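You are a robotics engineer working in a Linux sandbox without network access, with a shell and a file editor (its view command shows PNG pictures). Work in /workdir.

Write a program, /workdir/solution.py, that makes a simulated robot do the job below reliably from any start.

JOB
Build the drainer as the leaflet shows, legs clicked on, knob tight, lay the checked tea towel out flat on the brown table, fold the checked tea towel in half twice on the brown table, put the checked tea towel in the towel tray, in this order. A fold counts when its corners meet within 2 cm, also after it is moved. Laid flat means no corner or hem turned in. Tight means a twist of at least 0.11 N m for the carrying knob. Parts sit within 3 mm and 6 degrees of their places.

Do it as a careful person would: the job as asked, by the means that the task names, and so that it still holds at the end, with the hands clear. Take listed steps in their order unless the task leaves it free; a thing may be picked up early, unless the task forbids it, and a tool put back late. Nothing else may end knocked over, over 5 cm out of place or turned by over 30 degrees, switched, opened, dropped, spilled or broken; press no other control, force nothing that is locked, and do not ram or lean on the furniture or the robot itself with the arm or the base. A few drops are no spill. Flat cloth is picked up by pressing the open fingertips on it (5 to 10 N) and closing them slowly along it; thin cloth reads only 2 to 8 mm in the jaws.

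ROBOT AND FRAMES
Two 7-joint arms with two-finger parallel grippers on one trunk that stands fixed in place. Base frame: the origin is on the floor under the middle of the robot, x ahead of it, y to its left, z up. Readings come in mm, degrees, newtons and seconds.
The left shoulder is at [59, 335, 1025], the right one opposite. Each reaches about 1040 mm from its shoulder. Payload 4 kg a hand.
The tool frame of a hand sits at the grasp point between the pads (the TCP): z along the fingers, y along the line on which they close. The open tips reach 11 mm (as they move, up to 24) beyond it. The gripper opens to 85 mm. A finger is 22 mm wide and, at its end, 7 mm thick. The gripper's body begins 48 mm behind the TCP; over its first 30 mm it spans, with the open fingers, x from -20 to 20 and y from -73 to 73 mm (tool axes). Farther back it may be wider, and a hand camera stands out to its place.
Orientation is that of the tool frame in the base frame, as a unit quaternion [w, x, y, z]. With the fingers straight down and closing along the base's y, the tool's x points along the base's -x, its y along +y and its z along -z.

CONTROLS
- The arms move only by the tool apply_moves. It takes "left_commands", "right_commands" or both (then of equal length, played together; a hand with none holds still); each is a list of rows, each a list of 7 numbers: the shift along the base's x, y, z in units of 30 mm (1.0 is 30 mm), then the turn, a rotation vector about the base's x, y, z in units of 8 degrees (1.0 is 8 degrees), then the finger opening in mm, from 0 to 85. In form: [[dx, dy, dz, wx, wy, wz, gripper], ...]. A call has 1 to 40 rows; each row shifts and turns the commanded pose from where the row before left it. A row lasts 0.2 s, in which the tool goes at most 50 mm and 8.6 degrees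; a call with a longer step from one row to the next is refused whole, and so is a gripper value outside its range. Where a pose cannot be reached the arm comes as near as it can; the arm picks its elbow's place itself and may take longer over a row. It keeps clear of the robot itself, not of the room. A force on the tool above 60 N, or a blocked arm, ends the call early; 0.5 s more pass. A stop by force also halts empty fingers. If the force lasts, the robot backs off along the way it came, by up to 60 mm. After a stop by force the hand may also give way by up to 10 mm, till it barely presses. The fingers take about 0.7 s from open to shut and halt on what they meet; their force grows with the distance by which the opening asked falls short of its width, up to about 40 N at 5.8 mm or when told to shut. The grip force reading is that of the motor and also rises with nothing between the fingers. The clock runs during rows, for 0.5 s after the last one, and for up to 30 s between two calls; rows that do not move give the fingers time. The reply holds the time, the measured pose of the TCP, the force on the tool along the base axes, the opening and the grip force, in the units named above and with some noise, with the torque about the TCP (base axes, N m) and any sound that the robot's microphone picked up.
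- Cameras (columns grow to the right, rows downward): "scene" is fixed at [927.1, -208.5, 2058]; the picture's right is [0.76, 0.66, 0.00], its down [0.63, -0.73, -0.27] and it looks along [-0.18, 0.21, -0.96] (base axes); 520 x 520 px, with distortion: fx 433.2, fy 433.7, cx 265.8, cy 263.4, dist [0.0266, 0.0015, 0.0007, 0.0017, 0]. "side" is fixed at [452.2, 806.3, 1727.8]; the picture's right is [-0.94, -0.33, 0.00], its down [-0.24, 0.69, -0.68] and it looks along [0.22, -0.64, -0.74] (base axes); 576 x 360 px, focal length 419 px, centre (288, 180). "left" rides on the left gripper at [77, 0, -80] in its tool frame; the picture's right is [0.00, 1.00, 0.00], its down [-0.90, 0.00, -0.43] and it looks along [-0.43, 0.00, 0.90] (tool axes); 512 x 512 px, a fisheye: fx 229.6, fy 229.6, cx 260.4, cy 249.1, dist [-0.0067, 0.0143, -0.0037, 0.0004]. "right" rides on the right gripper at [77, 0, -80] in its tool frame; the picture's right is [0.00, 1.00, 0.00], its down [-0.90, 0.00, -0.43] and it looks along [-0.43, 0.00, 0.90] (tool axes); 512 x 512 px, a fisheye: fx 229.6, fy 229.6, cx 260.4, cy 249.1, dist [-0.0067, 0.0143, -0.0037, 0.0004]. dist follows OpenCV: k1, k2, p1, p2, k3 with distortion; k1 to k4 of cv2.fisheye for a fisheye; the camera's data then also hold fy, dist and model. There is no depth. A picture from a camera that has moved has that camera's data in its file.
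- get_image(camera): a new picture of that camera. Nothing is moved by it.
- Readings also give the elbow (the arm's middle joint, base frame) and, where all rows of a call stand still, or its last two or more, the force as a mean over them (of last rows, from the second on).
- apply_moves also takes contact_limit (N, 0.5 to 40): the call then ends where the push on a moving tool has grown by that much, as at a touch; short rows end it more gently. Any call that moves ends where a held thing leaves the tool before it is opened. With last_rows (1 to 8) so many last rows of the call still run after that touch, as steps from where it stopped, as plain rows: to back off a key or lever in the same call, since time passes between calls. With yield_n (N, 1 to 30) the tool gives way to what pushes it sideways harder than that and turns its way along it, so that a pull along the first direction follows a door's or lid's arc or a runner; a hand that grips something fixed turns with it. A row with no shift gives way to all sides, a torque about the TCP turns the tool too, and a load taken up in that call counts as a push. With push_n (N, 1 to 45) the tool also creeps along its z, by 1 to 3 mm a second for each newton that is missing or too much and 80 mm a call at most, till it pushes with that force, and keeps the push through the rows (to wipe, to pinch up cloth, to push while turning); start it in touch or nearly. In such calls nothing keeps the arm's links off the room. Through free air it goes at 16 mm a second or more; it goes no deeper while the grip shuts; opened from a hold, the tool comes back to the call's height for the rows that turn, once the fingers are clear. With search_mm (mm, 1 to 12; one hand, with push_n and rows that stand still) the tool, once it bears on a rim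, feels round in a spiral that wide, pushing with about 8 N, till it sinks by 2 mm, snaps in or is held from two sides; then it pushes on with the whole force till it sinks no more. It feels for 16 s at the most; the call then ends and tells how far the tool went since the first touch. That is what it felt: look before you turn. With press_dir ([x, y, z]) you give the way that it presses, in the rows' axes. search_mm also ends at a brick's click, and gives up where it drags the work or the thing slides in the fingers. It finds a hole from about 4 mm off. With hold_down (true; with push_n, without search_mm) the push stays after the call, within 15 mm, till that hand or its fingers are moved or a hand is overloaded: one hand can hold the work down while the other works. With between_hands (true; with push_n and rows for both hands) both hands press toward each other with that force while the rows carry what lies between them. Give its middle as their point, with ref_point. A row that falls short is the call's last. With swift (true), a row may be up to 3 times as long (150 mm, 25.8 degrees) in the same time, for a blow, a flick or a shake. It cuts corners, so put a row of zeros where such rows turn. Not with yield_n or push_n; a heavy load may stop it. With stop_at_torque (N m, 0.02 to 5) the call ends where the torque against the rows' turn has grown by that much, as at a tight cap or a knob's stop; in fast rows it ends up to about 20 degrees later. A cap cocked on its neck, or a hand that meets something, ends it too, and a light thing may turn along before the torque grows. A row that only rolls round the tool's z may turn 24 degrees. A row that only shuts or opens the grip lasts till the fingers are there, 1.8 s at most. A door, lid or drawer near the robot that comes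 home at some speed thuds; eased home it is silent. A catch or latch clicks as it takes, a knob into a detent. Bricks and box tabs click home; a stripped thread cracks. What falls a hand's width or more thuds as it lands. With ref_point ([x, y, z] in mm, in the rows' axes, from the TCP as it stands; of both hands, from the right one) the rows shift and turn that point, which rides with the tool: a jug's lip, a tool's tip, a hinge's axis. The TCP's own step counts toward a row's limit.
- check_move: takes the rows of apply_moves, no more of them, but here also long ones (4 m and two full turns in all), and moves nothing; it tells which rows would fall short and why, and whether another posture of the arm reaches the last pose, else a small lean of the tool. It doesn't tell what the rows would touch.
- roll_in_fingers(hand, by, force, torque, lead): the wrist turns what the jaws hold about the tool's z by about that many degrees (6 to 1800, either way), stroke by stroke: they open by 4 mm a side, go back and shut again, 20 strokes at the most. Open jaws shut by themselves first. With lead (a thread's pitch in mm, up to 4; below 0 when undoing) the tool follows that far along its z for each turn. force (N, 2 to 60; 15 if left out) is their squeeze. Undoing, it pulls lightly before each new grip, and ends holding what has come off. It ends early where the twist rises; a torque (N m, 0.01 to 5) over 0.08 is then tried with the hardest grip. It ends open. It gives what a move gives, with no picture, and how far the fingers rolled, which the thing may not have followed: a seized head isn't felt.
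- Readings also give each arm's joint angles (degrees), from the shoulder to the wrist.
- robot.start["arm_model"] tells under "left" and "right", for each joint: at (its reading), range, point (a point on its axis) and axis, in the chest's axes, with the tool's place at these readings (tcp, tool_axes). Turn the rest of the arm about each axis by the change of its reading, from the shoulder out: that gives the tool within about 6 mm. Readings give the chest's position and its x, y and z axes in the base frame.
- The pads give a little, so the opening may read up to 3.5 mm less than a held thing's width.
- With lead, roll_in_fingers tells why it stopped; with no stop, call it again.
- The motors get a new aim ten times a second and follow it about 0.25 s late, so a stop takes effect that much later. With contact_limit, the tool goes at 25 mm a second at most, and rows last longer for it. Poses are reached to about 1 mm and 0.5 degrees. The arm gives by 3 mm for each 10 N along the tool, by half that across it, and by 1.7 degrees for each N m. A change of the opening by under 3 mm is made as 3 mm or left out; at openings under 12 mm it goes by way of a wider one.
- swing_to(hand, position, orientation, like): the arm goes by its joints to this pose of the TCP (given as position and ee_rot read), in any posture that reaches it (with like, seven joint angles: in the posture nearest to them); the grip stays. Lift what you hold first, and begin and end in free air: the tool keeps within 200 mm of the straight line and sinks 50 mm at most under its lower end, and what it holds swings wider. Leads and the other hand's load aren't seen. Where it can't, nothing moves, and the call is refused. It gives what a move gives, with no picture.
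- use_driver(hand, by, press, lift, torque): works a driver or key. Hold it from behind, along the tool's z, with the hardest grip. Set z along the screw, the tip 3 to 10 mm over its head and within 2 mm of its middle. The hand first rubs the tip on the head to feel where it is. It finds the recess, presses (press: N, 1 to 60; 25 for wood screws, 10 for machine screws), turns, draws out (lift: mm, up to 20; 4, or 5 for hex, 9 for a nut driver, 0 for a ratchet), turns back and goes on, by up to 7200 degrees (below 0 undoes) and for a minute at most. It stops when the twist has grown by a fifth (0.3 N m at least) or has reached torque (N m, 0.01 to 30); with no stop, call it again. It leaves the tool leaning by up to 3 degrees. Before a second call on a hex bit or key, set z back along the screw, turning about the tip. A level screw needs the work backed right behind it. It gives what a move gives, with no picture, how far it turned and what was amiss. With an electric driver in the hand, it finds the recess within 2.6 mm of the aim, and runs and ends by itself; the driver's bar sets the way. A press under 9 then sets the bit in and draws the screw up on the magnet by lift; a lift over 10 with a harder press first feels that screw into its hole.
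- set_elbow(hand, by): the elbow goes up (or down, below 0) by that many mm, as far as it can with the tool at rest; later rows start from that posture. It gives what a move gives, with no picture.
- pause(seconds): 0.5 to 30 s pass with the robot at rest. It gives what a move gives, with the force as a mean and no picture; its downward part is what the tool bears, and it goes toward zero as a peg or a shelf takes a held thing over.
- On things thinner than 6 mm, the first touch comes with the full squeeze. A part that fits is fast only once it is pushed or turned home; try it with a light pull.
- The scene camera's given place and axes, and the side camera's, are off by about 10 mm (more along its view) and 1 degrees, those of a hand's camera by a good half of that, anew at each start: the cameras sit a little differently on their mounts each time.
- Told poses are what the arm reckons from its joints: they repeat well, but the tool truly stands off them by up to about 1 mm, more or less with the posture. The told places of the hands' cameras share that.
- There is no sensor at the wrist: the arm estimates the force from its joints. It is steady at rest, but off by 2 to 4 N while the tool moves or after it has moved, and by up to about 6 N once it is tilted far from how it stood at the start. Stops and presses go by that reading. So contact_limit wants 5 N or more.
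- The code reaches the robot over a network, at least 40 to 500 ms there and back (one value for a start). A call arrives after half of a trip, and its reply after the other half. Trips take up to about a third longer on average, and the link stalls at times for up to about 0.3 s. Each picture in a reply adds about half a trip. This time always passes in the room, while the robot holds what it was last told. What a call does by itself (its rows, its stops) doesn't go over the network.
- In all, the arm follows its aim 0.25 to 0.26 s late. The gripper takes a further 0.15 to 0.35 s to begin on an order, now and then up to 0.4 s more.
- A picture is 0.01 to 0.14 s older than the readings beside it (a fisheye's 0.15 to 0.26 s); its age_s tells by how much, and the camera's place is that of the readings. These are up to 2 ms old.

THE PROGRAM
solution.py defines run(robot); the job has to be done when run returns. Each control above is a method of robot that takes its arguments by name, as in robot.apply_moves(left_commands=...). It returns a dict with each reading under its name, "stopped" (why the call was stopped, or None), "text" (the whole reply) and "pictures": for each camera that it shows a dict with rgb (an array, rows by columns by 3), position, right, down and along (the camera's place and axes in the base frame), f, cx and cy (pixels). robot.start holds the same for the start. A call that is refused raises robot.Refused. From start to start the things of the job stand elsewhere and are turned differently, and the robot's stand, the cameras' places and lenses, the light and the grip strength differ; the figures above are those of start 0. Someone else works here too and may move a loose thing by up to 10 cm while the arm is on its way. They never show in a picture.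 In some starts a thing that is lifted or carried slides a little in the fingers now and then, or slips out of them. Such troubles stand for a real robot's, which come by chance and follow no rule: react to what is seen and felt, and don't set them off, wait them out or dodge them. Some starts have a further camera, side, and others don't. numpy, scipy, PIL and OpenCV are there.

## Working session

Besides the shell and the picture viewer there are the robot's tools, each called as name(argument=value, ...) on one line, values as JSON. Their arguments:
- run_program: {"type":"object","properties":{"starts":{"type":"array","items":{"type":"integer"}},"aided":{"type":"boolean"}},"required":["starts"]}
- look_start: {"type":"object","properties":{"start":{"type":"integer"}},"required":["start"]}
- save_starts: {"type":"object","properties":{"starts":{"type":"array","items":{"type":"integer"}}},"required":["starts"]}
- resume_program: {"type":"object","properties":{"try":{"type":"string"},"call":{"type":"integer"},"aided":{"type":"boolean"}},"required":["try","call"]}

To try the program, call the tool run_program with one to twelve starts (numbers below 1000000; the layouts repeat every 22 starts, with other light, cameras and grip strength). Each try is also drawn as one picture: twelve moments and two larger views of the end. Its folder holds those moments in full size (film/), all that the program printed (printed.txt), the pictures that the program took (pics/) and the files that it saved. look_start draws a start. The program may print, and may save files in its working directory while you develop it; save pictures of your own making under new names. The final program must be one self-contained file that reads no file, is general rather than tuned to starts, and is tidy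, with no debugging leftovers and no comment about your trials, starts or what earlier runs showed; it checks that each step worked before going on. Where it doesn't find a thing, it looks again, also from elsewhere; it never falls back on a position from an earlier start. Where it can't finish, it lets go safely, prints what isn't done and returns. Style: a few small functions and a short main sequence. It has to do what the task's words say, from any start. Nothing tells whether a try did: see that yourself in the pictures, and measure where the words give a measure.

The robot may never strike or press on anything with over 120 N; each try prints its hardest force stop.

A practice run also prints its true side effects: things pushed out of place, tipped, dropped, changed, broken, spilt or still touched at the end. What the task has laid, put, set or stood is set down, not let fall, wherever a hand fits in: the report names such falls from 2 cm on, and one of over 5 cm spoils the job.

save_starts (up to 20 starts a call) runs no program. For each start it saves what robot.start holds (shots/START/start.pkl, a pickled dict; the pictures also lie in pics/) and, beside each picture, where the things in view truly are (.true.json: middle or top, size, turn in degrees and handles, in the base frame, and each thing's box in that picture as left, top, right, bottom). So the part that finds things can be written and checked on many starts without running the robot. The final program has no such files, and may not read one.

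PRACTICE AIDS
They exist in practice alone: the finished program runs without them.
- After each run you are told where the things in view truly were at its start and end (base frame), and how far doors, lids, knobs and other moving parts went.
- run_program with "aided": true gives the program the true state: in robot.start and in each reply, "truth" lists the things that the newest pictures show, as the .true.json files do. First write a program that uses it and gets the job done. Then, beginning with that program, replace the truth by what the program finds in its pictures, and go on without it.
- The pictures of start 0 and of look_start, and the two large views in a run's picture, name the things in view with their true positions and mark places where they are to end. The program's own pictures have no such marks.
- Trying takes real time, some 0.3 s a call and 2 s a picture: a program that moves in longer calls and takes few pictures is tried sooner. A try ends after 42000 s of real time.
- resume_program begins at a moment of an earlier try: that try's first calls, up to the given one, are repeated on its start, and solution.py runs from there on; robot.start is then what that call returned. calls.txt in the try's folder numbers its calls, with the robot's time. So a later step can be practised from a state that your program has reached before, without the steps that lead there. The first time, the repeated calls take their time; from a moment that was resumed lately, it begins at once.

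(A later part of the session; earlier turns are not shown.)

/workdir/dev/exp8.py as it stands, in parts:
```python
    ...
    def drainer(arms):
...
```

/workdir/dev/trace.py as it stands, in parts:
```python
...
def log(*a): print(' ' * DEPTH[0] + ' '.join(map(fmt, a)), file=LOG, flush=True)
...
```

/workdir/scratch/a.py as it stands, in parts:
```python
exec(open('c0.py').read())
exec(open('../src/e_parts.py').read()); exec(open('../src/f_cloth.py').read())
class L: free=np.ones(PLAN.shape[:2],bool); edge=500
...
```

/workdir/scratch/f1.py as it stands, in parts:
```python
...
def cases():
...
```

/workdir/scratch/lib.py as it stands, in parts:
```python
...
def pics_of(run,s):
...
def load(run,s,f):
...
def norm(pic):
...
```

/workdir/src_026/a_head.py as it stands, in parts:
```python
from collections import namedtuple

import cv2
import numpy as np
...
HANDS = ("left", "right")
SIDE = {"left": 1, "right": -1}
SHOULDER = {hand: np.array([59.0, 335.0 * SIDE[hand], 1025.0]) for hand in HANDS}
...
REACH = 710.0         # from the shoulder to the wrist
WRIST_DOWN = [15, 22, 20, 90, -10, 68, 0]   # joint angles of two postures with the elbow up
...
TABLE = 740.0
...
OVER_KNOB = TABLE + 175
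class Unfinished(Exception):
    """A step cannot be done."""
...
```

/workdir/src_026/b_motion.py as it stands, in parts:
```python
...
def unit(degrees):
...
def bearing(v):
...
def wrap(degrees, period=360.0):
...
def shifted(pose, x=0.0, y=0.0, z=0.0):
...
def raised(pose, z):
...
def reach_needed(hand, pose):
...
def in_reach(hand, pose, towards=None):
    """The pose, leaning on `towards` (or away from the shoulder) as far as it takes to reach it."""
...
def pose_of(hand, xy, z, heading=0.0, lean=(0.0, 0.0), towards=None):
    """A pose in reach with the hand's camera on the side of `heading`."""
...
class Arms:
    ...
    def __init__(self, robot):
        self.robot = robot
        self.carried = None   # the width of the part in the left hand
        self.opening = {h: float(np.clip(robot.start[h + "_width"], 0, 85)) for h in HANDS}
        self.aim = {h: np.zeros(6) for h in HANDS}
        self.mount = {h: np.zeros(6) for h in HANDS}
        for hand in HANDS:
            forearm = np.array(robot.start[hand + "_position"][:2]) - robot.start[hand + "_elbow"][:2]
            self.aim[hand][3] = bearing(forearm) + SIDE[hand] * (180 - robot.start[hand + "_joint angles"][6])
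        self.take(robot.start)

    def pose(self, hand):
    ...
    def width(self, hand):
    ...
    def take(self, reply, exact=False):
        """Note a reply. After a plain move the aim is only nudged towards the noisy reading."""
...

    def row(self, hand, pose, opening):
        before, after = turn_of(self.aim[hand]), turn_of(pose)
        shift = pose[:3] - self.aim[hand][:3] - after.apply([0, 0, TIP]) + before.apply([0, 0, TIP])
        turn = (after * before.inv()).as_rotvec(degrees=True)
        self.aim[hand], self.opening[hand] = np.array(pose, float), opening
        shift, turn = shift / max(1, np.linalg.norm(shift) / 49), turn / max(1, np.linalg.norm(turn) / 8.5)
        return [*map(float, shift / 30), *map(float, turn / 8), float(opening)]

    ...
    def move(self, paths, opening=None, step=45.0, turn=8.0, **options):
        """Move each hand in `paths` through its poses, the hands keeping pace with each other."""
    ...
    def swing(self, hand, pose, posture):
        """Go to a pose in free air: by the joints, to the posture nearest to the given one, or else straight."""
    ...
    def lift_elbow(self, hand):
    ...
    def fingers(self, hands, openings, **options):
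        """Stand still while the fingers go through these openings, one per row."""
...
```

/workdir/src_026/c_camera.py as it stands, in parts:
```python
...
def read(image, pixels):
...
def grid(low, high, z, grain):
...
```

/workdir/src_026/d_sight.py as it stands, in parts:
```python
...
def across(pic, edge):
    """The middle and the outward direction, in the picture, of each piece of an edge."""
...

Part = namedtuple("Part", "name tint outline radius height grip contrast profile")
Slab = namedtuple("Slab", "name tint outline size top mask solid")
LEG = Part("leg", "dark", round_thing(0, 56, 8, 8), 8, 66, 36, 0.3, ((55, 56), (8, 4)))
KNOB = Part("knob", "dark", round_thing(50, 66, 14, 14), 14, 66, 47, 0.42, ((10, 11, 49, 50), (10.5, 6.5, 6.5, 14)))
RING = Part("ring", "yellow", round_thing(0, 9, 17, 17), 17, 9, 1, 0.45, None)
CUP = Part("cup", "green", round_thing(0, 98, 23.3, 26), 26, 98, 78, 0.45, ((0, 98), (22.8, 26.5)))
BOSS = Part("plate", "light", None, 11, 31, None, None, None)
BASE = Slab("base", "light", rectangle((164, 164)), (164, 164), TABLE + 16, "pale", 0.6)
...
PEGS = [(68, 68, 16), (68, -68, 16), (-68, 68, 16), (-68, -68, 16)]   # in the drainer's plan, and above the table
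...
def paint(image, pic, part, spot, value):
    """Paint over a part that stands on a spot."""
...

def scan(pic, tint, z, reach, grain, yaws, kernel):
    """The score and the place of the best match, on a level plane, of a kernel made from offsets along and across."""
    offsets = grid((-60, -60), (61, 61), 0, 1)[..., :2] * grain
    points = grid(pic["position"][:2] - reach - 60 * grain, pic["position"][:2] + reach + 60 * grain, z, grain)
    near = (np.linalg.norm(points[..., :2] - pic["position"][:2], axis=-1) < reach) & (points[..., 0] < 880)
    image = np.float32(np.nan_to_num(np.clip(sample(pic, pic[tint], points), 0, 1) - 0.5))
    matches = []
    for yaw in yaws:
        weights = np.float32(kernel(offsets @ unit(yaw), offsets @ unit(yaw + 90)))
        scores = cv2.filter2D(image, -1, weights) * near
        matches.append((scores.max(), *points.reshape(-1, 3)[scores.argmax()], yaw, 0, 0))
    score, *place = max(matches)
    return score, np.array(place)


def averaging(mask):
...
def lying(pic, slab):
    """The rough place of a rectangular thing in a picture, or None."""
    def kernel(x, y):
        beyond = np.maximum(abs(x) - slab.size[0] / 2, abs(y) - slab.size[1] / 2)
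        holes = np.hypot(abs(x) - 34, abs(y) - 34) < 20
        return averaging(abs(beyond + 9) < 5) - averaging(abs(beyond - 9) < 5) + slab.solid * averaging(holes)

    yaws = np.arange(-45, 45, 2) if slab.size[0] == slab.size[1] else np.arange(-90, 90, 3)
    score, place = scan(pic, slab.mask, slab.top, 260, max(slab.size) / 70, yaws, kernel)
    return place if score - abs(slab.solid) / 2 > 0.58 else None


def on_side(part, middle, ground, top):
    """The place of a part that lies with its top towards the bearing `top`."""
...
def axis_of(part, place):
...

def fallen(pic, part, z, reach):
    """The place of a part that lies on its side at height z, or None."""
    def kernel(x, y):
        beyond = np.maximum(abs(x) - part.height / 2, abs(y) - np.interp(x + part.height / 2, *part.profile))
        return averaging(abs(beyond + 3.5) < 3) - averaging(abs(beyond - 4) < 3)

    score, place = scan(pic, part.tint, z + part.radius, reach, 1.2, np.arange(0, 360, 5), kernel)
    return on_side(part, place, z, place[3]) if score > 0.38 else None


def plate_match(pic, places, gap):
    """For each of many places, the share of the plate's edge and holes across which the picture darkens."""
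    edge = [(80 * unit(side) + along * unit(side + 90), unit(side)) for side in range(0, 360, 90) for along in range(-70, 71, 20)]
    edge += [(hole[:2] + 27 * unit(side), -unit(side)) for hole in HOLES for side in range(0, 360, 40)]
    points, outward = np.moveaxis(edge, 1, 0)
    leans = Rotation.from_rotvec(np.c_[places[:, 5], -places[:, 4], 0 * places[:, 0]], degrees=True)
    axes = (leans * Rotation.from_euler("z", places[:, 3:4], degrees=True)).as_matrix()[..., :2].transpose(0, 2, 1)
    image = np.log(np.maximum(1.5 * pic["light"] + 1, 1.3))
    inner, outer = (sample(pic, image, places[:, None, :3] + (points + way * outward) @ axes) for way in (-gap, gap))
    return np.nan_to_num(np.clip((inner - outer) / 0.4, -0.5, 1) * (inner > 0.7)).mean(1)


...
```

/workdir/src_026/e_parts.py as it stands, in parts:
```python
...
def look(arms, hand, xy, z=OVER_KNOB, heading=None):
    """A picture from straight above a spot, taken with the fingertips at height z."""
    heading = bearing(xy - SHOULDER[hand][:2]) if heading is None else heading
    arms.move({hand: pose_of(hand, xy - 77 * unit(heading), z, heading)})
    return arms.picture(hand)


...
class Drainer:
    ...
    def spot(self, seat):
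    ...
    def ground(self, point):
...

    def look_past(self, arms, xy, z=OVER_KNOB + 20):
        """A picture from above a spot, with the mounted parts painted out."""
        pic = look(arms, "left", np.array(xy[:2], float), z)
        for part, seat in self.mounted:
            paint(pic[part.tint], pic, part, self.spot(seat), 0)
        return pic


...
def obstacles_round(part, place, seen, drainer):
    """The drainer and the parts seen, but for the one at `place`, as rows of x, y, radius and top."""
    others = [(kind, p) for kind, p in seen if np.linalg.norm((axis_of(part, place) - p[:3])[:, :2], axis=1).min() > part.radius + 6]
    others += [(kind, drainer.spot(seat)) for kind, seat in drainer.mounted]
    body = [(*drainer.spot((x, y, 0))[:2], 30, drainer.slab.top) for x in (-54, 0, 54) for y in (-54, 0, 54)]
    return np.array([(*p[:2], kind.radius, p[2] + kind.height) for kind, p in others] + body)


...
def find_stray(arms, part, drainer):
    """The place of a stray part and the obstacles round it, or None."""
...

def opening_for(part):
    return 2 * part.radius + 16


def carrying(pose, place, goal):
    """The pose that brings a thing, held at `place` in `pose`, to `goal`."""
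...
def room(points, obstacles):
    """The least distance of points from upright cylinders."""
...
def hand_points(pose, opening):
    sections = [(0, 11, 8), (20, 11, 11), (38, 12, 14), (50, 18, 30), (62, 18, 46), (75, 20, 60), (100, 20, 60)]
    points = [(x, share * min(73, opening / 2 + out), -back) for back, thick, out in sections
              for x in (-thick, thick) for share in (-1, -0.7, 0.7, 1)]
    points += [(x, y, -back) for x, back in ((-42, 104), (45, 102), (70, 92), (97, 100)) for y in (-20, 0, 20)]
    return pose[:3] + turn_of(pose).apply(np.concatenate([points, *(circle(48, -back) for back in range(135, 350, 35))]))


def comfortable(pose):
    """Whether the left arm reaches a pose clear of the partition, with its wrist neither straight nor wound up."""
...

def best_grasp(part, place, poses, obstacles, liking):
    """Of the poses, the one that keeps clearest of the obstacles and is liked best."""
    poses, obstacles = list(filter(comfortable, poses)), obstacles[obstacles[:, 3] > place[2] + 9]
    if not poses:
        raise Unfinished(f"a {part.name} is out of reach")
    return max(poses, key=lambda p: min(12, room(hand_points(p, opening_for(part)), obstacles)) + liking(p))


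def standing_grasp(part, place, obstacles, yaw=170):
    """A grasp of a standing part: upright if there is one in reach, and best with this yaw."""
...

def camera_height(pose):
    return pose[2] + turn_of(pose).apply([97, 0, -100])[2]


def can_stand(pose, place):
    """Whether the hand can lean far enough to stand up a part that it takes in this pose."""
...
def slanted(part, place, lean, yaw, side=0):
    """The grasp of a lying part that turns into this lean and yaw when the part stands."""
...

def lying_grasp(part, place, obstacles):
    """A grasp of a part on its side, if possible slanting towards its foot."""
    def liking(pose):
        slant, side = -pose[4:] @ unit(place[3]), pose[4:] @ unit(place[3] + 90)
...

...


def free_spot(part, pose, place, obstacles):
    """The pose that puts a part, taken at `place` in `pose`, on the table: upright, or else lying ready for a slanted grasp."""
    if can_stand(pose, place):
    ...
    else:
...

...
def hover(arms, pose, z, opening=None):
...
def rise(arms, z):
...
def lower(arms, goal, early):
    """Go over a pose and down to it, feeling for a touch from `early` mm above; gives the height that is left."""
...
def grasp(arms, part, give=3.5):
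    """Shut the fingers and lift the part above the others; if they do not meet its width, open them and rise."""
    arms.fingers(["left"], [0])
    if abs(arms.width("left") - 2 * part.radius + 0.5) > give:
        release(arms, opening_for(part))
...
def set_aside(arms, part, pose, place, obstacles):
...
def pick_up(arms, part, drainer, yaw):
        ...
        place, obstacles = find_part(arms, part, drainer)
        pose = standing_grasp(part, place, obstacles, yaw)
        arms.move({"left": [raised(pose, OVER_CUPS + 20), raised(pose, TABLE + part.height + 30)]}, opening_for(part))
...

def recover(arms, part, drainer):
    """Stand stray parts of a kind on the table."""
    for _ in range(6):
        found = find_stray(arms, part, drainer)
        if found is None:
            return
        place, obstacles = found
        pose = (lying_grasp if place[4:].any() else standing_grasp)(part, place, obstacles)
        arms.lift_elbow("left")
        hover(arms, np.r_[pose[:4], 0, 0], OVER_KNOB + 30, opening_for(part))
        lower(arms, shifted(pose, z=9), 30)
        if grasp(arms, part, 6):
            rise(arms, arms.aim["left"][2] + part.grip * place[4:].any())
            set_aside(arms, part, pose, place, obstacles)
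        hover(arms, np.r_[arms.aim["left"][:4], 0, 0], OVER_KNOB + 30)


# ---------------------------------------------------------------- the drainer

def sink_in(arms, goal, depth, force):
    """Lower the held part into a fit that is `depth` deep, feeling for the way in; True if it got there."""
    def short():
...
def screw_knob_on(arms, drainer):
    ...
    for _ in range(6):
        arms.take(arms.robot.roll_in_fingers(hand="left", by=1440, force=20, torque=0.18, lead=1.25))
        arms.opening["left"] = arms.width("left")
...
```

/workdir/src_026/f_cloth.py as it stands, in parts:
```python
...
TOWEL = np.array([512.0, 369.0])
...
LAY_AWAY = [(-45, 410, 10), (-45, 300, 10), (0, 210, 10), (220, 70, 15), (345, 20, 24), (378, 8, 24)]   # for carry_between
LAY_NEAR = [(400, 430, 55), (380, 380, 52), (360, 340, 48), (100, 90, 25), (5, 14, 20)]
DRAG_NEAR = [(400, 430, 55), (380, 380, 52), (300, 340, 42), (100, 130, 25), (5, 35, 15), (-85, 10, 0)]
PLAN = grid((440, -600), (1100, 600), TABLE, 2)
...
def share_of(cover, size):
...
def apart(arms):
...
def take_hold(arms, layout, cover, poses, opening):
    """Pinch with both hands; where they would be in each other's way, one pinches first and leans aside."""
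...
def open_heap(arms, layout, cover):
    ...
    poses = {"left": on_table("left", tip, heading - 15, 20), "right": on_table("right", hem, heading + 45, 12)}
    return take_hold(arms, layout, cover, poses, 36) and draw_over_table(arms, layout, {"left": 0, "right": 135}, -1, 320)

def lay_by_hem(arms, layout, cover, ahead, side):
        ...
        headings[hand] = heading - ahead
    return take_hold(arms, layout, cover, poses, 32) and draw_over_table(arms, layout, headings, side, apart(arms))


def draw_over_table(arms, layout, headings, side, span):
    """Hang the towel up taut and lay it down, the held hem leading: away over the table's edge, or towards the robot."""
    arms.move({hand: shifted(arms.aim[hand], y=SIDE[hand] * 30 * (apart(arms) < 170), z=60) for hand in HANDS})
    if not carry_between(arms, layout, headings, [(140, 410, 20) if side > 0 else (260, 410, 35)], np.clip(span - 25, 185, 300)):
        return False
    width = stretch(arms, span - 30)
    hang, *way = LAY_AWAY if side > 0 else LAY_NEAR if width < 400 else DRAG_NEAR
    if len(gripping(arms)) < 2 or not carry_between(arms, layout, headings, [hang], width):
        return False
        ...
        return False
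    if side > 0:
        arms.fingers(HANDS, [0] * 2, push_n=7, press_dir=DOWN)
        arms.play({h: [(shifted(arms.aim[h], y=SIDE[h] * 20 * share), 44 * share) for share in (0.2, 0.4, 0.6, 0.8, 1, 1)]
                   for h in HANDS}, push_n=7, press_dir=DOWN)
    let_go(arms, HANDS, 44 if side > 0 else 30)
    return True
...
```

View /workdir/v/m.png

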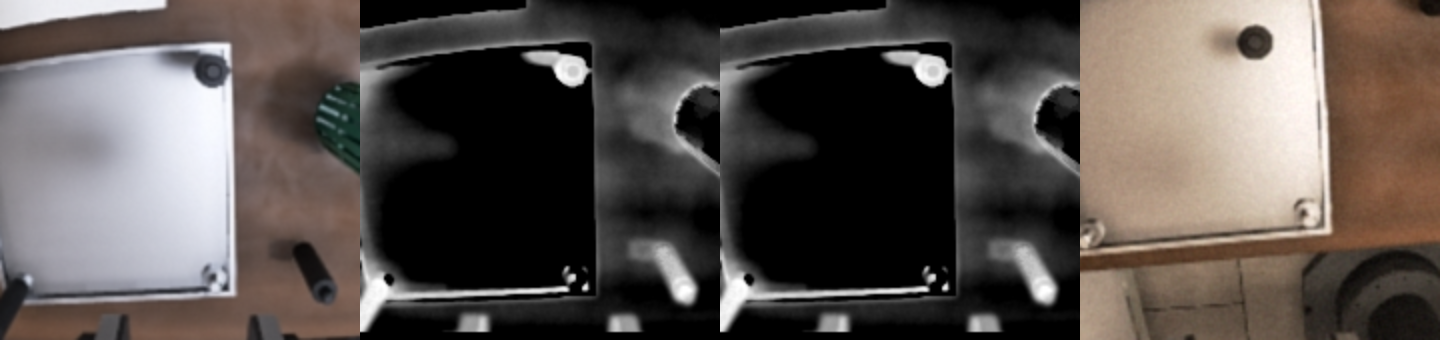

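```bash
cd /workdir; python3 - <<'E'
def sub(p,*pairs):
    s=open(p).read()
    for a,b in pairs:
        assert s.count(a)==1,(p,a,s.count(a))
        s=s.replace(a,b)
    open(p,'w').write(s)
def between(p,a,b,new):
    s=open(p).read(); i=s.index(a); j=s.index(b,i); open(p,'w').write(s[:i]+new+s[j:])
sub('src/b_motion.py',('''        for hand in HANDS:
            forearm = np.array(robot.start[hand + "_position"][:2]) - robot.start[hand + "_elbow"][:2]
            self.aim[hand][3] = bearing(forearm) + SIDE[hand] * (180 - robot.start[hand + "_joint angles"][6])
        self.take(robot.start)
''','''        self.take_afresh(robot.start)
'''),('''    def row(self, hand''','''    def take_afresh(self, reply):
        """Note a reply after any turn of the hands, both pointing down; the joints tell which way round they are wound."""
        for hand in HANDS:
            forearm = np.array(reply[hand + "_position"][:2]) - reply[hand + "_elbow"][:2]
            self.aim[hand][3] = bearing(forearm) + SIDE[hand] * (180 - reply[hand + "_joint angles"][6])
        self.take(reply)

    def row(self, hand'''))
sub('src/e_parts.py',('arms.take(arms.robot.roll_in_fingers','arms.take_afresh(arms.robot.roll_in_fingers'),
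('''    arms.move({hand: pose_of(hand, xy - 77 * unit(heading), z, heading)})
''','''    pose = pose_of(hand, xy - 77 * unit(heading), z, heading)
    if not arms.move({hand: pose}):
        arms.move({hand: raised(arms.aim[hand], OVER_KNOB + 60)})
        arms.swing(hand, in_reach(hand, raised(pose, OVER_KNOB + 60)), WRIST_DOWN)
        arms.move({hand: pose})
'''),
('paint(pic[part.tint], pic, part, self.spot(seat), 0)','paint(pic[part.tint], pic, part, self.spot(seat), np.nan)'),
('''    others += [(kind, drainer.spot(seat)) for kind, seat in drainer.mounted]
    body = [(*drainer.spot((x, y, 0))[:2], 30, drainer.slab.top) for x in (-54, 0, 54) for y in (-54, 0, 54)]
    return np.array([(*p[:2], kind.radius, p[2] + kind.height) for kind, p in others] + body)
''','''    others += [(kind, drainer.spot(seat)) for kind, seat in drainer.mounted]
    return np.array([(*p[:2], kind.radius, p[2] + kind.height) for kind, p in others] + drainer.body())
'''),
('''    def look_past(''','''    def body(self):
        """The rim, the pegs and the floor as upright cylinders."""
        rim = [(78 * unit(side) + along * unit(side + 90), 4, self.slab.top) for side in range(0, 360, 90) for along in range(-78, 78, 8)]
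        floor = [((x, y), 30, self.floor) for x in (-50, 0, 50) for y in (-50, 0, 50)]
        pegs = [(peg[:2], 7, TABLE + 28) for peg in PEGS]
        return [(*self.spot((*xy, 0))[:2], radius, top) for xy, radius, top in rim + floor + pegs]

    def look_past('''),
('''

def opening_for(part):
    return 2 * part.radius + 16
''','''
def opening_for(part):
    return part.width + 16
'''),
('for x in (-thick, thick) for share','for x in (-thick, 0, thick) for share'),
('abs(arms.width("left") - 2 * part.radius + 0.5)','abs(arms.width("left") - part.width + 0.5)'),
('pose = standing_grasp(part, place, obstacles, yaw)','pose = best_grasp(standing_grasps(part, place, yaw), obstacles, TABLE)[1]'),
)
between('src/e_parts.py','def best_grasp(','def camera_height(','''def best_grasp(grasps, obstacles, ground):
    """Of the grasps (the part as it is held, a pose and a liking), the best liked that keeps clear of the obstacles."""
    def merit(grasp):
        part, pose, liking = grasp
        clear = room(hand_points(pose, opening_for(part)), obstacles[obstacles[:, 3] > ground])
        return min(12, clear) + 2 * min(0, clear - 3) + liking

    grasps = [grasp for grasp in grasps if comfortable(grasp[1])]
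    if not grasps:
        raise Unfinished("a part is out of reach")
    return max(grasps, key=merit)[:2]


def standing_grasps(part, place, yaw=170):
    """The grasps of a standing part; upright ones with this yaw are liked best."""
    outward = bearing(place[:2] - SHOULDER["left"][:2])
    for heading in outward + np.arange(-145, 141, 10):
        for lean in (0, 8, -8, 15, -15, 22, 30, 40):
            slope = np.tan(np.radians(lean))
            ahead = slope * min(part.height - part.grip, 20) / 2 * unit(heading)
            pose = np.r_[place[:2] + ahead, place[2] + max(part.grip, 1 + 11 * abs(slope)), heading + 180, lean * unit(heading)]
            if reach_needed("left", shifted(pose, z=110)) < REACH:
                yield part, pose, -4 * (lean != 0) - 0.1 * abs(lean) - 0.01 * abs(pose[3] - yaw)


''')
between('src/e_parts.py','def lying_grasp(','def free_spot(','''def lying_grasps(part, place):
    """The grasps of a part on its side: across it, best slanting towards its foot, or by its two ends."""
    for lean, yaw, side in product((45, 52, 60, 75, 90, 105, 120), (0, 180), (0, 10, -10, 22, -22)):
        pose = slanted(part, place, lean, yaw, side)
        if camera_height(pose) > place[2] + 15:
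            yield part, pose, 7 * can_stand(pose, place) - abs(lean - 58) / 15 - abs(side) / 2 - np.random.rand()
    for turn, lean, aside in product((90, -90), (0, 12, -12, 25, -25), (0, 6, -6)) if part.height < 70 else ():
        heading, (level, rising) = wrap(place[3] + turn), unit(lean)
        tip = axis_of(part, place).mean(0) + np.r_[(aside + part.radius * rising) * unit(heading), 11 * abs(rising) - part.radius - 5]
        yield part._replace(width=part.height), np.r_[tip, heading + 180, lean * unit(heading)], -3 - abs(aside) / 4 - np.random.rand()


'''.replace("heading, (level, rising) = wrap(place[3] + turn), unit(lean)","heading, rising = wrap(place[3] + turn), unit(lean)[1]"))
between('src/e_parts.py','def recover(','# ---------------------------------------------------------------- the drainer','''def recover(arms, part, drainer):
    """If a part of this kind has strayed, stand it on the table; that may take laying it ready first."""
    for _ in range(6):
        found = find_stray(arms, part, drainer)
        if found is None:
            return
        place, obstacles = found
        grasps = (lying_grasps if place[4:].any() else standing_grasps)(part, place)
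        held, pose = best_grasp(grasps, obstacles, drainer.ground(axis_of(part, place).mean(0)))
        arms.lift_elbow("left")
        hover(arms, np.r_[pose[:4], 0, 0], OVER_KNOB + 30, opening_for(held))
        taken = lower(arms, shifted(pose, z=9), 65) < 4 and grasp(arms, held, 6)
        rise(arms, arms.aim["left"][2] + part.grip * place[4:].any() if taken else OVER_KNOB)
        if taken:
            set_aside(arms, held, pose, place, obstacles)
        hover(arms, np.r_[arms.aim["left"][:4], 0, 0], OVER_KNOB + 30)
        if taken and can_stand(pose, place):
            return


''')
sub('src/a_head.py',('from collections import namedtuple\n','from collections import namedtuple\nfrom itertools import product\n'))
sub('src/d_sight.py',('"name tint outline radius height grip contrast profile"','"name tint outline radius height width grip contrast profile"'),
('8, 66, 36, 0.3','8, 66, 16, 36, 0.3'),('14, 66, 47, 0.42','14, 66, 28, 47, 0.42'),('17, 9, 1, 0.45','17, 9, 34, 1, 0.45'),('26, 98, 78, 0.45','26, 98, 52, 78, 0.45'),('11, 31, None, None','11, 31, 22, None, None'))
between('src/d_sight.py','def fallen(','def plate_match(','''def fallen(pic, part, z, reach):
    """The place of a part that lies on its side at height z, or None; its ends tell it from other parts of its colour."""
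    def match(kind):
        def kernel(x, y):
            inside = np.float32((abs(x) < kind.height / 2) & (abs(y) < np.interp(x + kind.height / 2, *kind.profile)))
            edge = ndimage.gaussian_filter(inside, 0.8) - ndimage.gaussian_filter(inside, 2.4)
            edge *= 1 + 2 * (abs(x) > kind.height / 2 - 15)
            return averaging(np.maximum(edge, 0)) - averaging(np.maximum(-edge, 0))

        return *scan(pic, kind.tint, z + kind.radius, reach, kind.height / 70, np.arange(0, 360, 4), kernel), kind

    score, place, kind = match(part)
    for other in (LEG, KNOB) if score > 0.2 else ():
        rival, there, _ = match(other) if other is not part and other.tint == part.tint else (0, place, None)
        score *= rival < score or np.linalg.norm(there[:2] - place[:2]) > 20
    return on_side(part, place, z, place[3]) if score > 0.2 else None


''')
sub('src/f_cloth.py',('    hang, *way = LAY_AWAY if side > 0 else LAY_NEAR if width < 400 else DRAG_NEAR\n','    hang, *way = course\n'),
('(5, 35, 15), (-85, 10, 0)]','(5, 35, 15), (-65, 10, 0)]'),
('{"left": 0, "right": 135}, -1, 320)','{"left": 0, "right": 135}, LAY_NEAR, 320)'),
('''    return take_hold(arms, layout, cover, poses, 32) and draw_over_table(arms, layout, headings, side, apart(arms))''',
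'''    course = LAY_AWAY if side > 0 else DRAG_NEAR if share_of(cover, TOWEL) > 0.85 else LAY_NEAR
    return take_hold(arms, layout, cover, poses, 32) and draw_over_table(arms, layout, headings, course, apart(arms))'''),
('def draw_over_table(arms, layout, headings, side, span):','def draw_over_table(arms, layout, headings, course, span):'),
('''    arms.move({hand: shifted(arms.aim[hand], y=SIDE[hand] * 30 * (apart''','''    away = course is LAY_AWAY
    arms.move({hand: shifted(arms.aim[hand], y=SIDE[hand] * 30 * (apart'''),
('[(140, 410, 20) if side > 0 else','[(140, 410, 20) if away else'),('    if side > 0:\n        arms.fingers(HANDS, [0] * 2, push_n=7','    if away:\n        arms.fingers(HANDS, [0] * 2, push_n=7'),
('44 if side > 0 else 30','44 if away else 30'))
E
cat > scratch/f4.py <<'E'
exec(open('/workdir/scratch/lib.py').read())
from multiprocessing import Pool
import time
def old(pic, part, z, reach):
    def kernel(x, y):
        beyond = np.maximum(abs(x) - part.height / 2, abs(y) - np.interp(x + part.height / 2, *part.profile))
        return averaging(abs(beyond + 3.5) < 3) - averaging(abs(beyond - 4) < 3)
    return scan(pic, part.tint, z + part.radius, reach, 1.2, np.arange(0, 360, 5), kernel)
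def new(pic,kind,z,reach):
    def kernel(x, y):
        inside = np.float32((abs(x) < kind.height / 2) & (abs(y) < np.interp(x + kind.height / 2, *kind.profile)))
        edge = ndimage.gaussian_filter(inside, 0.8) - ndimage.gaussian_filter(inside, 2.4)
        edge *= 1 + 2 * (abs(x) > kind.height / 2 - 15)
        return averaging(np.maximum(edge, 0)) - averaging(np.maximum(-edge, 0))
    return scan(pic, kind.tint, z + kind.radius, reach, kind.height / 70, np.arange(0, 360, 4), kernel)
J=[]
for s in (201,202,205,206,208,211,209):
    P=pics_of('027',s); part=None; n=0
    for l in open(f'/workdir/runs/027_start{s}/log.txt'):
        if m:=re.search(r'> find_stray +(\w+)',l): part=m[1]; n+=1
        if re.search(r'< find_stray|> (pick_up|find_part)|ALL',l): part=None
        if (m:=re.search(r'#(\d+) pic \d+ left',l)) and part in('leg','knob','cup') and n<(2 if s in(208,209) else 5): J.append((s,part,int(m[1]),P[int(m[1])]))
def job(a):
    s,part,c,f=a; p=load('027',s,f); K={'leg':LEG,'knob':KNOB,'cup':CUP}[part]; o=old(p,K,TABLE,120); t=time.time(); n=new(p,K,TABLE,120)
    return s,part,c,o[0],n[0],o[1][:2],n[1][[0,1,3]],time.time()-t
with Pool(2) as p: R=p.map(job,J)
print(len(R),np.mean([r[-1] for r in R]))
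for r in R:
    if r[3]>.33 or r[4]>.19: print(*r[:3],'%.2f %.2f'%r[3:5],np.int32(r[5]),np.int32(r[6]))
E
python3 scratch/f4.py
```

```text
159 0.6462290376987098
201 knob 350 0.40 0.30 [653 320] [653 322   0]
201 knob 353 0.29 0.29 [583 392] [583 392 180]
201 knob 356 0.33 0.18 [695 412] [691 400 104]
201 knob 359 0.33 0.21 [629 337] [628 335 140]
201 knob 362 0.29 0.22 [579 327] [583 424 164]
201 knob 365 0.53 0.31 [610 164] [609 163  80]
201 knob 368 0.53 0.32 [610 163] [610 163  80]
201 knob 371 0.52 0.32 [609 164] [609 164  80]
201 knob 387 0.39 0.30 [652 320] [652 322   0]
201 knob 390 0.28 0.29 [583 391] [582 391 180]
201 knob 393 0.33 0.18 [696 413] [691 400 104]
201 knob 396 0.33 0.21 [695 414] [627 334 136]
201 knob 399 0.30 0.22 [578 327] [583 422  12]
201 knob 408 0.32 0.20 [711 -48] [710 -48 168]
201 knob 411 0.54 0.31 [588 -39] [587 -40 100]
201 knob 414 0.57 0.36 [587 -38] [587 -39 100]
201 knob 433 0.40 0.29 [653 320] [653 322   0]
201 knob 436 0.28 0.28 [582 391] [583 392 180]
201 knob 442 0.33 0.21 [628 335] [628 335 136]
201 knob 445 0.30 0.22 [579 327] [583 423 164]
201 knob 454 0.32 0.20 [709 -50] [710 -48 168]
202 leg 52 0.25 0.22 [625 297] [646 268 308]
202 leg 55 0.31 0.20 [655 180] [642 311  64]
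202 leg 58 0.32 0.19 [650 179] [647 176 240]
202 leg 77 0.25 0.19 [552 422] [561 422 184]
202 leg 86 0.33 0.17 [560 198] [560 200  84]
202 leg 89 0.33 0.18 [595  47] [642 182 192]
202 leg 157 0.44 0.25 [613 216] [613 217 272]
202 leg 160 0.49 0.31 [614 221] [614 213 272]
202 leg 163 0.49 0.31 [613 214] [613 215 272]
202 leg 179 0.37 0.21 [663 410] [658 415 192]
202 leg 182 0.42 0.24 [671 402] [670 402 144]
202 leg 185 0.34 0.25 [665 407] [669 406  44]
202 leg 188 0.44 0.24 [662 407] [662 405 296]
202 leg 191 0.35 0.21 [629 208] [630 209 116]
202 leg 194 0.34 0.21 [624 207] [656 240  52]
202 leg 197 0.36 0.21 [628 211] [629 209 332]
205 knob 277 0.33 0.24 [642 309] [641 310   0]
205 knob 286 0.37 0.18 [676 403] [657 212 236]
205 knob 289 0.37 0.22 [563 307] [565 312 180]
205 knob 292 0.51 0.31 [600 177] [600 176 100]
205 knob 295 0.52 0.33 [601 177] [600 176 100]
205 knob 298 0.51 0.31 [601 177] [600 178 100]
205 knob 314 0.34 0.25 [641 308] [642 310   0]
205 knob 323 0.36 0.18 [676 403] [659 209 224]
205 knob 326 0.37 0.22 [564 308] [564 311 180]
205 knob 338 0.56 0.34 [559 -26] [559 -26 100]
205 knob 341 0.59 0.37 [559 -26] [559 -25 100]
205 knob 360 0.33 0.24 [641 308] [641 310   0]
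205 knob 363 0.26 0.20 [553 439] [562 374 180]
205 knob 369 0.37 0.17 [677 405] [661 208  44]
205 knob 372 0.37 0.22 [563 308] [565 312 180]
206 leg 60 0.47 0.28 [580 197] [581 196 304]
206 leg 63 0.54 0.35 [580 199] [581 198 304]
206 leg 66 0.55 0.36 [579 199] [580 199 304]
206 leg 89 0.47 0.29 [580 197] [580 196 304]
206 leg 92 0.54 0.37 [580 199] [580 198 304]
206 leg 95 0.58 0.37 [580 199] [580 199 304]
206 leg 109 0.20 0.19 [630 446] [664 437 340]
206 leg 118 0.46 0.28 [581 197] [580 197 304]
206 leg 121 0.55 0.37 [580 198] [581 198 304]
206 leg 124 0.53 0.33 [580 199] [579 199 304]
206 leg 135 0.54 0.33 [584 266] [585 267 356]
206 leg 138 0.55 0.37 [575 193] [575 193 304]
206 leg 141 0.57 0.36 [575 196] [574 196 304]
208 leg 131 0.39 0.21 [700 297] [686 331 100]
208 leg 134 0.45 0.26 [679 448] [676 448 160]
208 leg 137 0.37 0.30 [684 452] [686 452  28]
208 leg 140 0.29 0.26 [700 317] [703 311   8]
208 leg 143 0.41 0.23 [690 308] [689 331  88]
208 leg 146 0.30 0.23 [643 225] [645 222 272]
208 leg 152 0.37 0.16 [609 -34] [692 -24 148]
208 leg 158 0.36 0.15 [615 -29] [615 -28 232]
211 leg 130 0.45 0.23 [708 296] [712 328  56]
211 leg 133 0.38 0.29 [558 457] [561 458  72]
211 leg 136 0.42 0.31 [696 461] [704 456  40]
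211 leg 139 0.36 0.30 [709 325] [714 317  24]
211 leg 151 0.54 0.34 [644   8] [645   8 260]
211 leg 154 0.57 0.38 [645   8] [644   7 260]
211 leg 157 0.53 0.33 [645   9] [645   8 260]
211 leg 173 0.44 0.23 [706 299] [713 327  56]
211 leg 176 0.38 0.29 [558 457] [561 458  72]
211 leg 179 0.42 0.30 [695 460] [704 454  36]
211 leg 182 0.36 0.30 [708 324] [714 317  24]
211 leg 185 0.52 0.32 [558 227] [558 227 220]
211 leg 188 0.57 0.38 [558 227] [558 227 220]
211 leg 191 0.36 0.17 [541  22] [542  24  60]
211 leg 211 0.45 0.24 [707 298] [712 328  56]
211 leg 214 0.38 0.30 [558 458] [560 458  72]
211 leg 217 0.42 0.31 [695 461] [703 458  44]
211 leg 220 0.44 0.32 [696 462] [698 463  72]
211 leg 223 0.36 0.30 [709 325] [714 318  24]
211 leg 226 0.36 0.32 [709 324] [710 323  48]
211 leg 232 0.58 0.37 [534 152] [534 151 244]
211 leg 235 0.61 0.41 [534 152] [534 151 244]
211 leg 238 0.58 0.37 [533 152] [533 152 244]
211 leg 254 0.45 0.24 [708 296] [712 328  56]
211 leg 257 0.38 0.29 [558 458] [552 459  92]
211 leg 260 0.40 0.31 [696 461] [704 457  44]
211 leg 263 0.36 0.30 [709 325] [714 317  24]
211 leg 266 0.36 0.32 [709 323] [710 323  48]
211 leg 269 0.37 0.17 [542  24] [543  23  56]
209 knob 208 0.39 0.20 [676 268] [677 270 176]
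209 knob 211 0.45 0.27 [676 271] [675 271   0]
```

```bash
cd /workdir; cat > scratch/ed.py <<'E'
def sub(p,*pairs):
    s=open(p).read()
    for a,b in pairs:
        assert s.count(a)==1,(p,a,s.count(a))
        s=s.replace(a,b)
    open(p,'w').write(s)
def between(p,a,b,new):
    s=open(p).read(); i=s.index(a); j=s.index(b,i); open(p,'w').write(s[:i]+new+s[j:])
E
python3 - <<'E'
exec(open('scratch/ed.py').read())
between('src/d_sight.py','def fallen(','def plate_match(','''def side_match(pic, part, z, around, reach, yaws, band, ends):
    """How well, and where, a part's side view matches within a band along its edge, its ends counting `ends` times."""
    def kernel(x, y):
        beyond = np.maximum(abs(x) - part.height / 2, abs(y) - np.interp(x + part.height / 2, *part.profile))
        weight = np.where(abs(x) > part.height / 2 - 15, ends, 1)
        return averaging(weight * (abs(beyond + band + 0.5) < band)) - averaging(weight * (abs(beyond - band - 1) < band))

    return scan(pic, part.tint, np.r_[around[:2], z + part.radius], reach, min(0.4 * band + 0.2, 1.2) * max(1, part.height / 80), yaws, kernel)


def fallen(pic, part, z, reach):
    """The place of a part that lies on its side at height z, or None; its ends tell which part it is and which way round."""
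    score, rough = side_match(pic, part, z, pic["position"], reach, np.arange(0, 360, 5), 3, 1)
    if score < 0.38:
        return None
    yaws = rough[3] + np.r_[-10:11:2, 170:191:2]
    matches = [(*side_match(pic, kind, z, rough, 14, yaws, 1.5, 3), kind) for kind in (LEG, KNOB, CUP) if kind.tint == part.tint]
    _, place, kind = max(matches, key=lambda match: match[0])
    return on_side(part, place, z, place[3]) if kind is part else None


''')
between('src/d_sight.py','def scan(','    image = np.float32(np.nan','''def scan(pic, tint, around, reach, grain, yaws, kernel):
    """The score and the place of the best match, level with and near a point, of a kernel made from offsets along and across."""
    offsets = grid((-60, -60), (61, 61), 0, 1)[..., :2] * grain
    points = grid(around[:2] - reach - 60 * grain, around[:2] + reach + 60 * grain, around[2], grain)
    near = (np.linalg.norm(points - around, axis=-1) < reach) & (points[..., 0] < 880)
''')
sub('src/d_sight.py',('scan(pic, slab.mask, slab.top, 260,','scan(pic, slab.mask, np.r_[pic["position"][:2], slab.top], 260,'),
('min(0.4 * band + 0.2, 1.2) * max(1, part.height / 80)','(part.height / 2 + 4 * band) / 45'))
E
cat > scratch/f2.py <<'E'
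exec(open('/workdir/scratch/f1.py').read().split("if __name__")[0])
for s,part,c,f,pl in cases():
    p=load('027',s,f); m=axis_of(LEG,pl).mean(0); row=[]
    for band,ends in ((1.5,3),(1.5,6),(2,4)):
      row+=['%.2f'%side_match(p,K,TABLE,m,14,pl[3]+d+np.r_[-10:11:2],band,ends)[0] for K in (LEG,KNOB) for d in (0,180)]+['|']
    print(s,part,c,*row,[None if r is None else np.int32(r[[0,1,3]]).tolist() for r in (fallen(p,K,TABLE,40) for K in (LEG,KNOB))])
E
python3 scratch/f2.py
```

```text
201 knob 368 0.30 0.28 0.45 0.36 | 0.32 0.28 0.45 0.36 | 0.34 0.32 0.49 0.39 | [None, [605, 130, 82]]
201 knob 414 0.34 0.33 0.51 0.41 | 0.36 0.33 0.51 0.40 | 0.39 0.36 0.55 0.44 | [None, [594, -72, 102]]
202 leg 160 0.38 0.41 0.31 0.28 | 0.38 0.41 0.29 0.26 | 0.43 0.44 0.33 0.30 | [[612, 247, 272], None]
205 knob 295 0.29 0.28 0.45 0.35 | 0.31 0.28 0.46 0.35 | 0.33 0.31 0.50 0.39 | [None, [605, 144, 100]]
205 knob 341 0.34 0.32 0.51 0.41 | 0.36 0.32 0.52 0.41 | 0.39 0.36 0.56 0.44 | [None, [565, -59, 100]]
206 leg 63 0.45 0.37 0.28 0.27 | 0.46 0.35 0.26 0.26 | 0.50 0.41 0.31 0.31 | [[561, 225, 305], None]
206 leg 138 0.41 0.37 0.28 0.33 | 0.41 0.37 0.28 0.33 | 0.44 0.41 0.32 0.37 | [[551, 262, 5], None]
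206 leg 162 0.48 0.43 0.33 0.32 | 0.48 0.42 0.33 0.31 | 0.52 0.46 0.35 0.36 | [[550, 260, 1], None]
206 leg 225 0.49 0.39 0.30 0.29 | 0.50 0.38 0.29 0.28 | 0.53 0.44 0.34 0.33 | [[537, 189, 342], None]
206 leg 262 0.53 0.43 0.34 0.31 | 0.53 0.42 0.32 0.30 | 0.57 0.47 0.38 0.35 | [[519, 146, 330], None]
206 leg 296 0.50 0.40 0.30 0.30 | 0.50 0.39 0.29 0.29 | 0.54 0.44 0.33 0.34 | [[567, 167, 100], None]
209 knob 211 0.26 0.26 0.40 0.37 | 0.27 0.26 0.41 0.37 | 0.30 0.30 0.44 0.40 | [None, [642, 270, 2]]
211 leg 154 0.48 0.38 0.28 0.29 | 0.48 0.37 0.26 0.28 | 0.52 0.42 0.31 0.32 | [[650, 41, 260], None]
211 leg 188 0.49 0.39 0.29 0.29 | 0.50 0.38 0.28 0.28 | 0.54 0.44 0.33 0.33 | [[584, 248, 220], None]
211 leg 235 0.53 0.43 0.34 0.32 | 0.53 0.42 0.32 0.31 | 0.57 0.48 0.37 0.36 | [[548, 181, 245], None]
211 leg 307 0.32 0.33 0.52 0.40 | 0.34 0.34 0.53 0.40 | 0.38 0.37 0.57 0.44 | [None, [551, 38, 238]]
```

```bash
cd /workdir && ls && wc -l src/*.py && cat mk.sh && ls dev && ls runs | tail -20
```

```text
__pycache__
cl.sh
dev
dl.sh
lg.sh
log.txt
mk.sh
pics
rl.sh
runs
scratch
shots
solution.py
src
src_022
src_024
src_025
src_026
start0
t.py
tmp_m.py
v
   29 src/a_head.py
  165 src/b_motion.py
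   53 src/c_camera.py
  231 src/d_sight.py
  506 src/e_parts.py
  484 src/f_cloth.py
   29 src/z_main.py
 1497 total
cd /workdir; cat src/[a-z]_*.py "$@" > solution.py; python3 -m py_compile solution.py && wc -l solution.py
base0.py
cam.py
clear.py
cloth0.py
ctrace.py
dbg.py
dtrace.py
exp1.py
exp10.py
exp11.py
exp2.py
exp3.py
exp4.py
exp5.py
exp6.py
exp7.py
exp8.py
exp9.py
fake.py
kin.py
mont.py
trace.py
025_start204
025_start205
025_start206
025_start207
025_start208
025_start209
025_start210
025_start211
027_start200
027_start201
027_start202
027_start203
027_start204
027_start205
027_start206
027_start207
027_start208
027_start209
027_start210
027_start211
```

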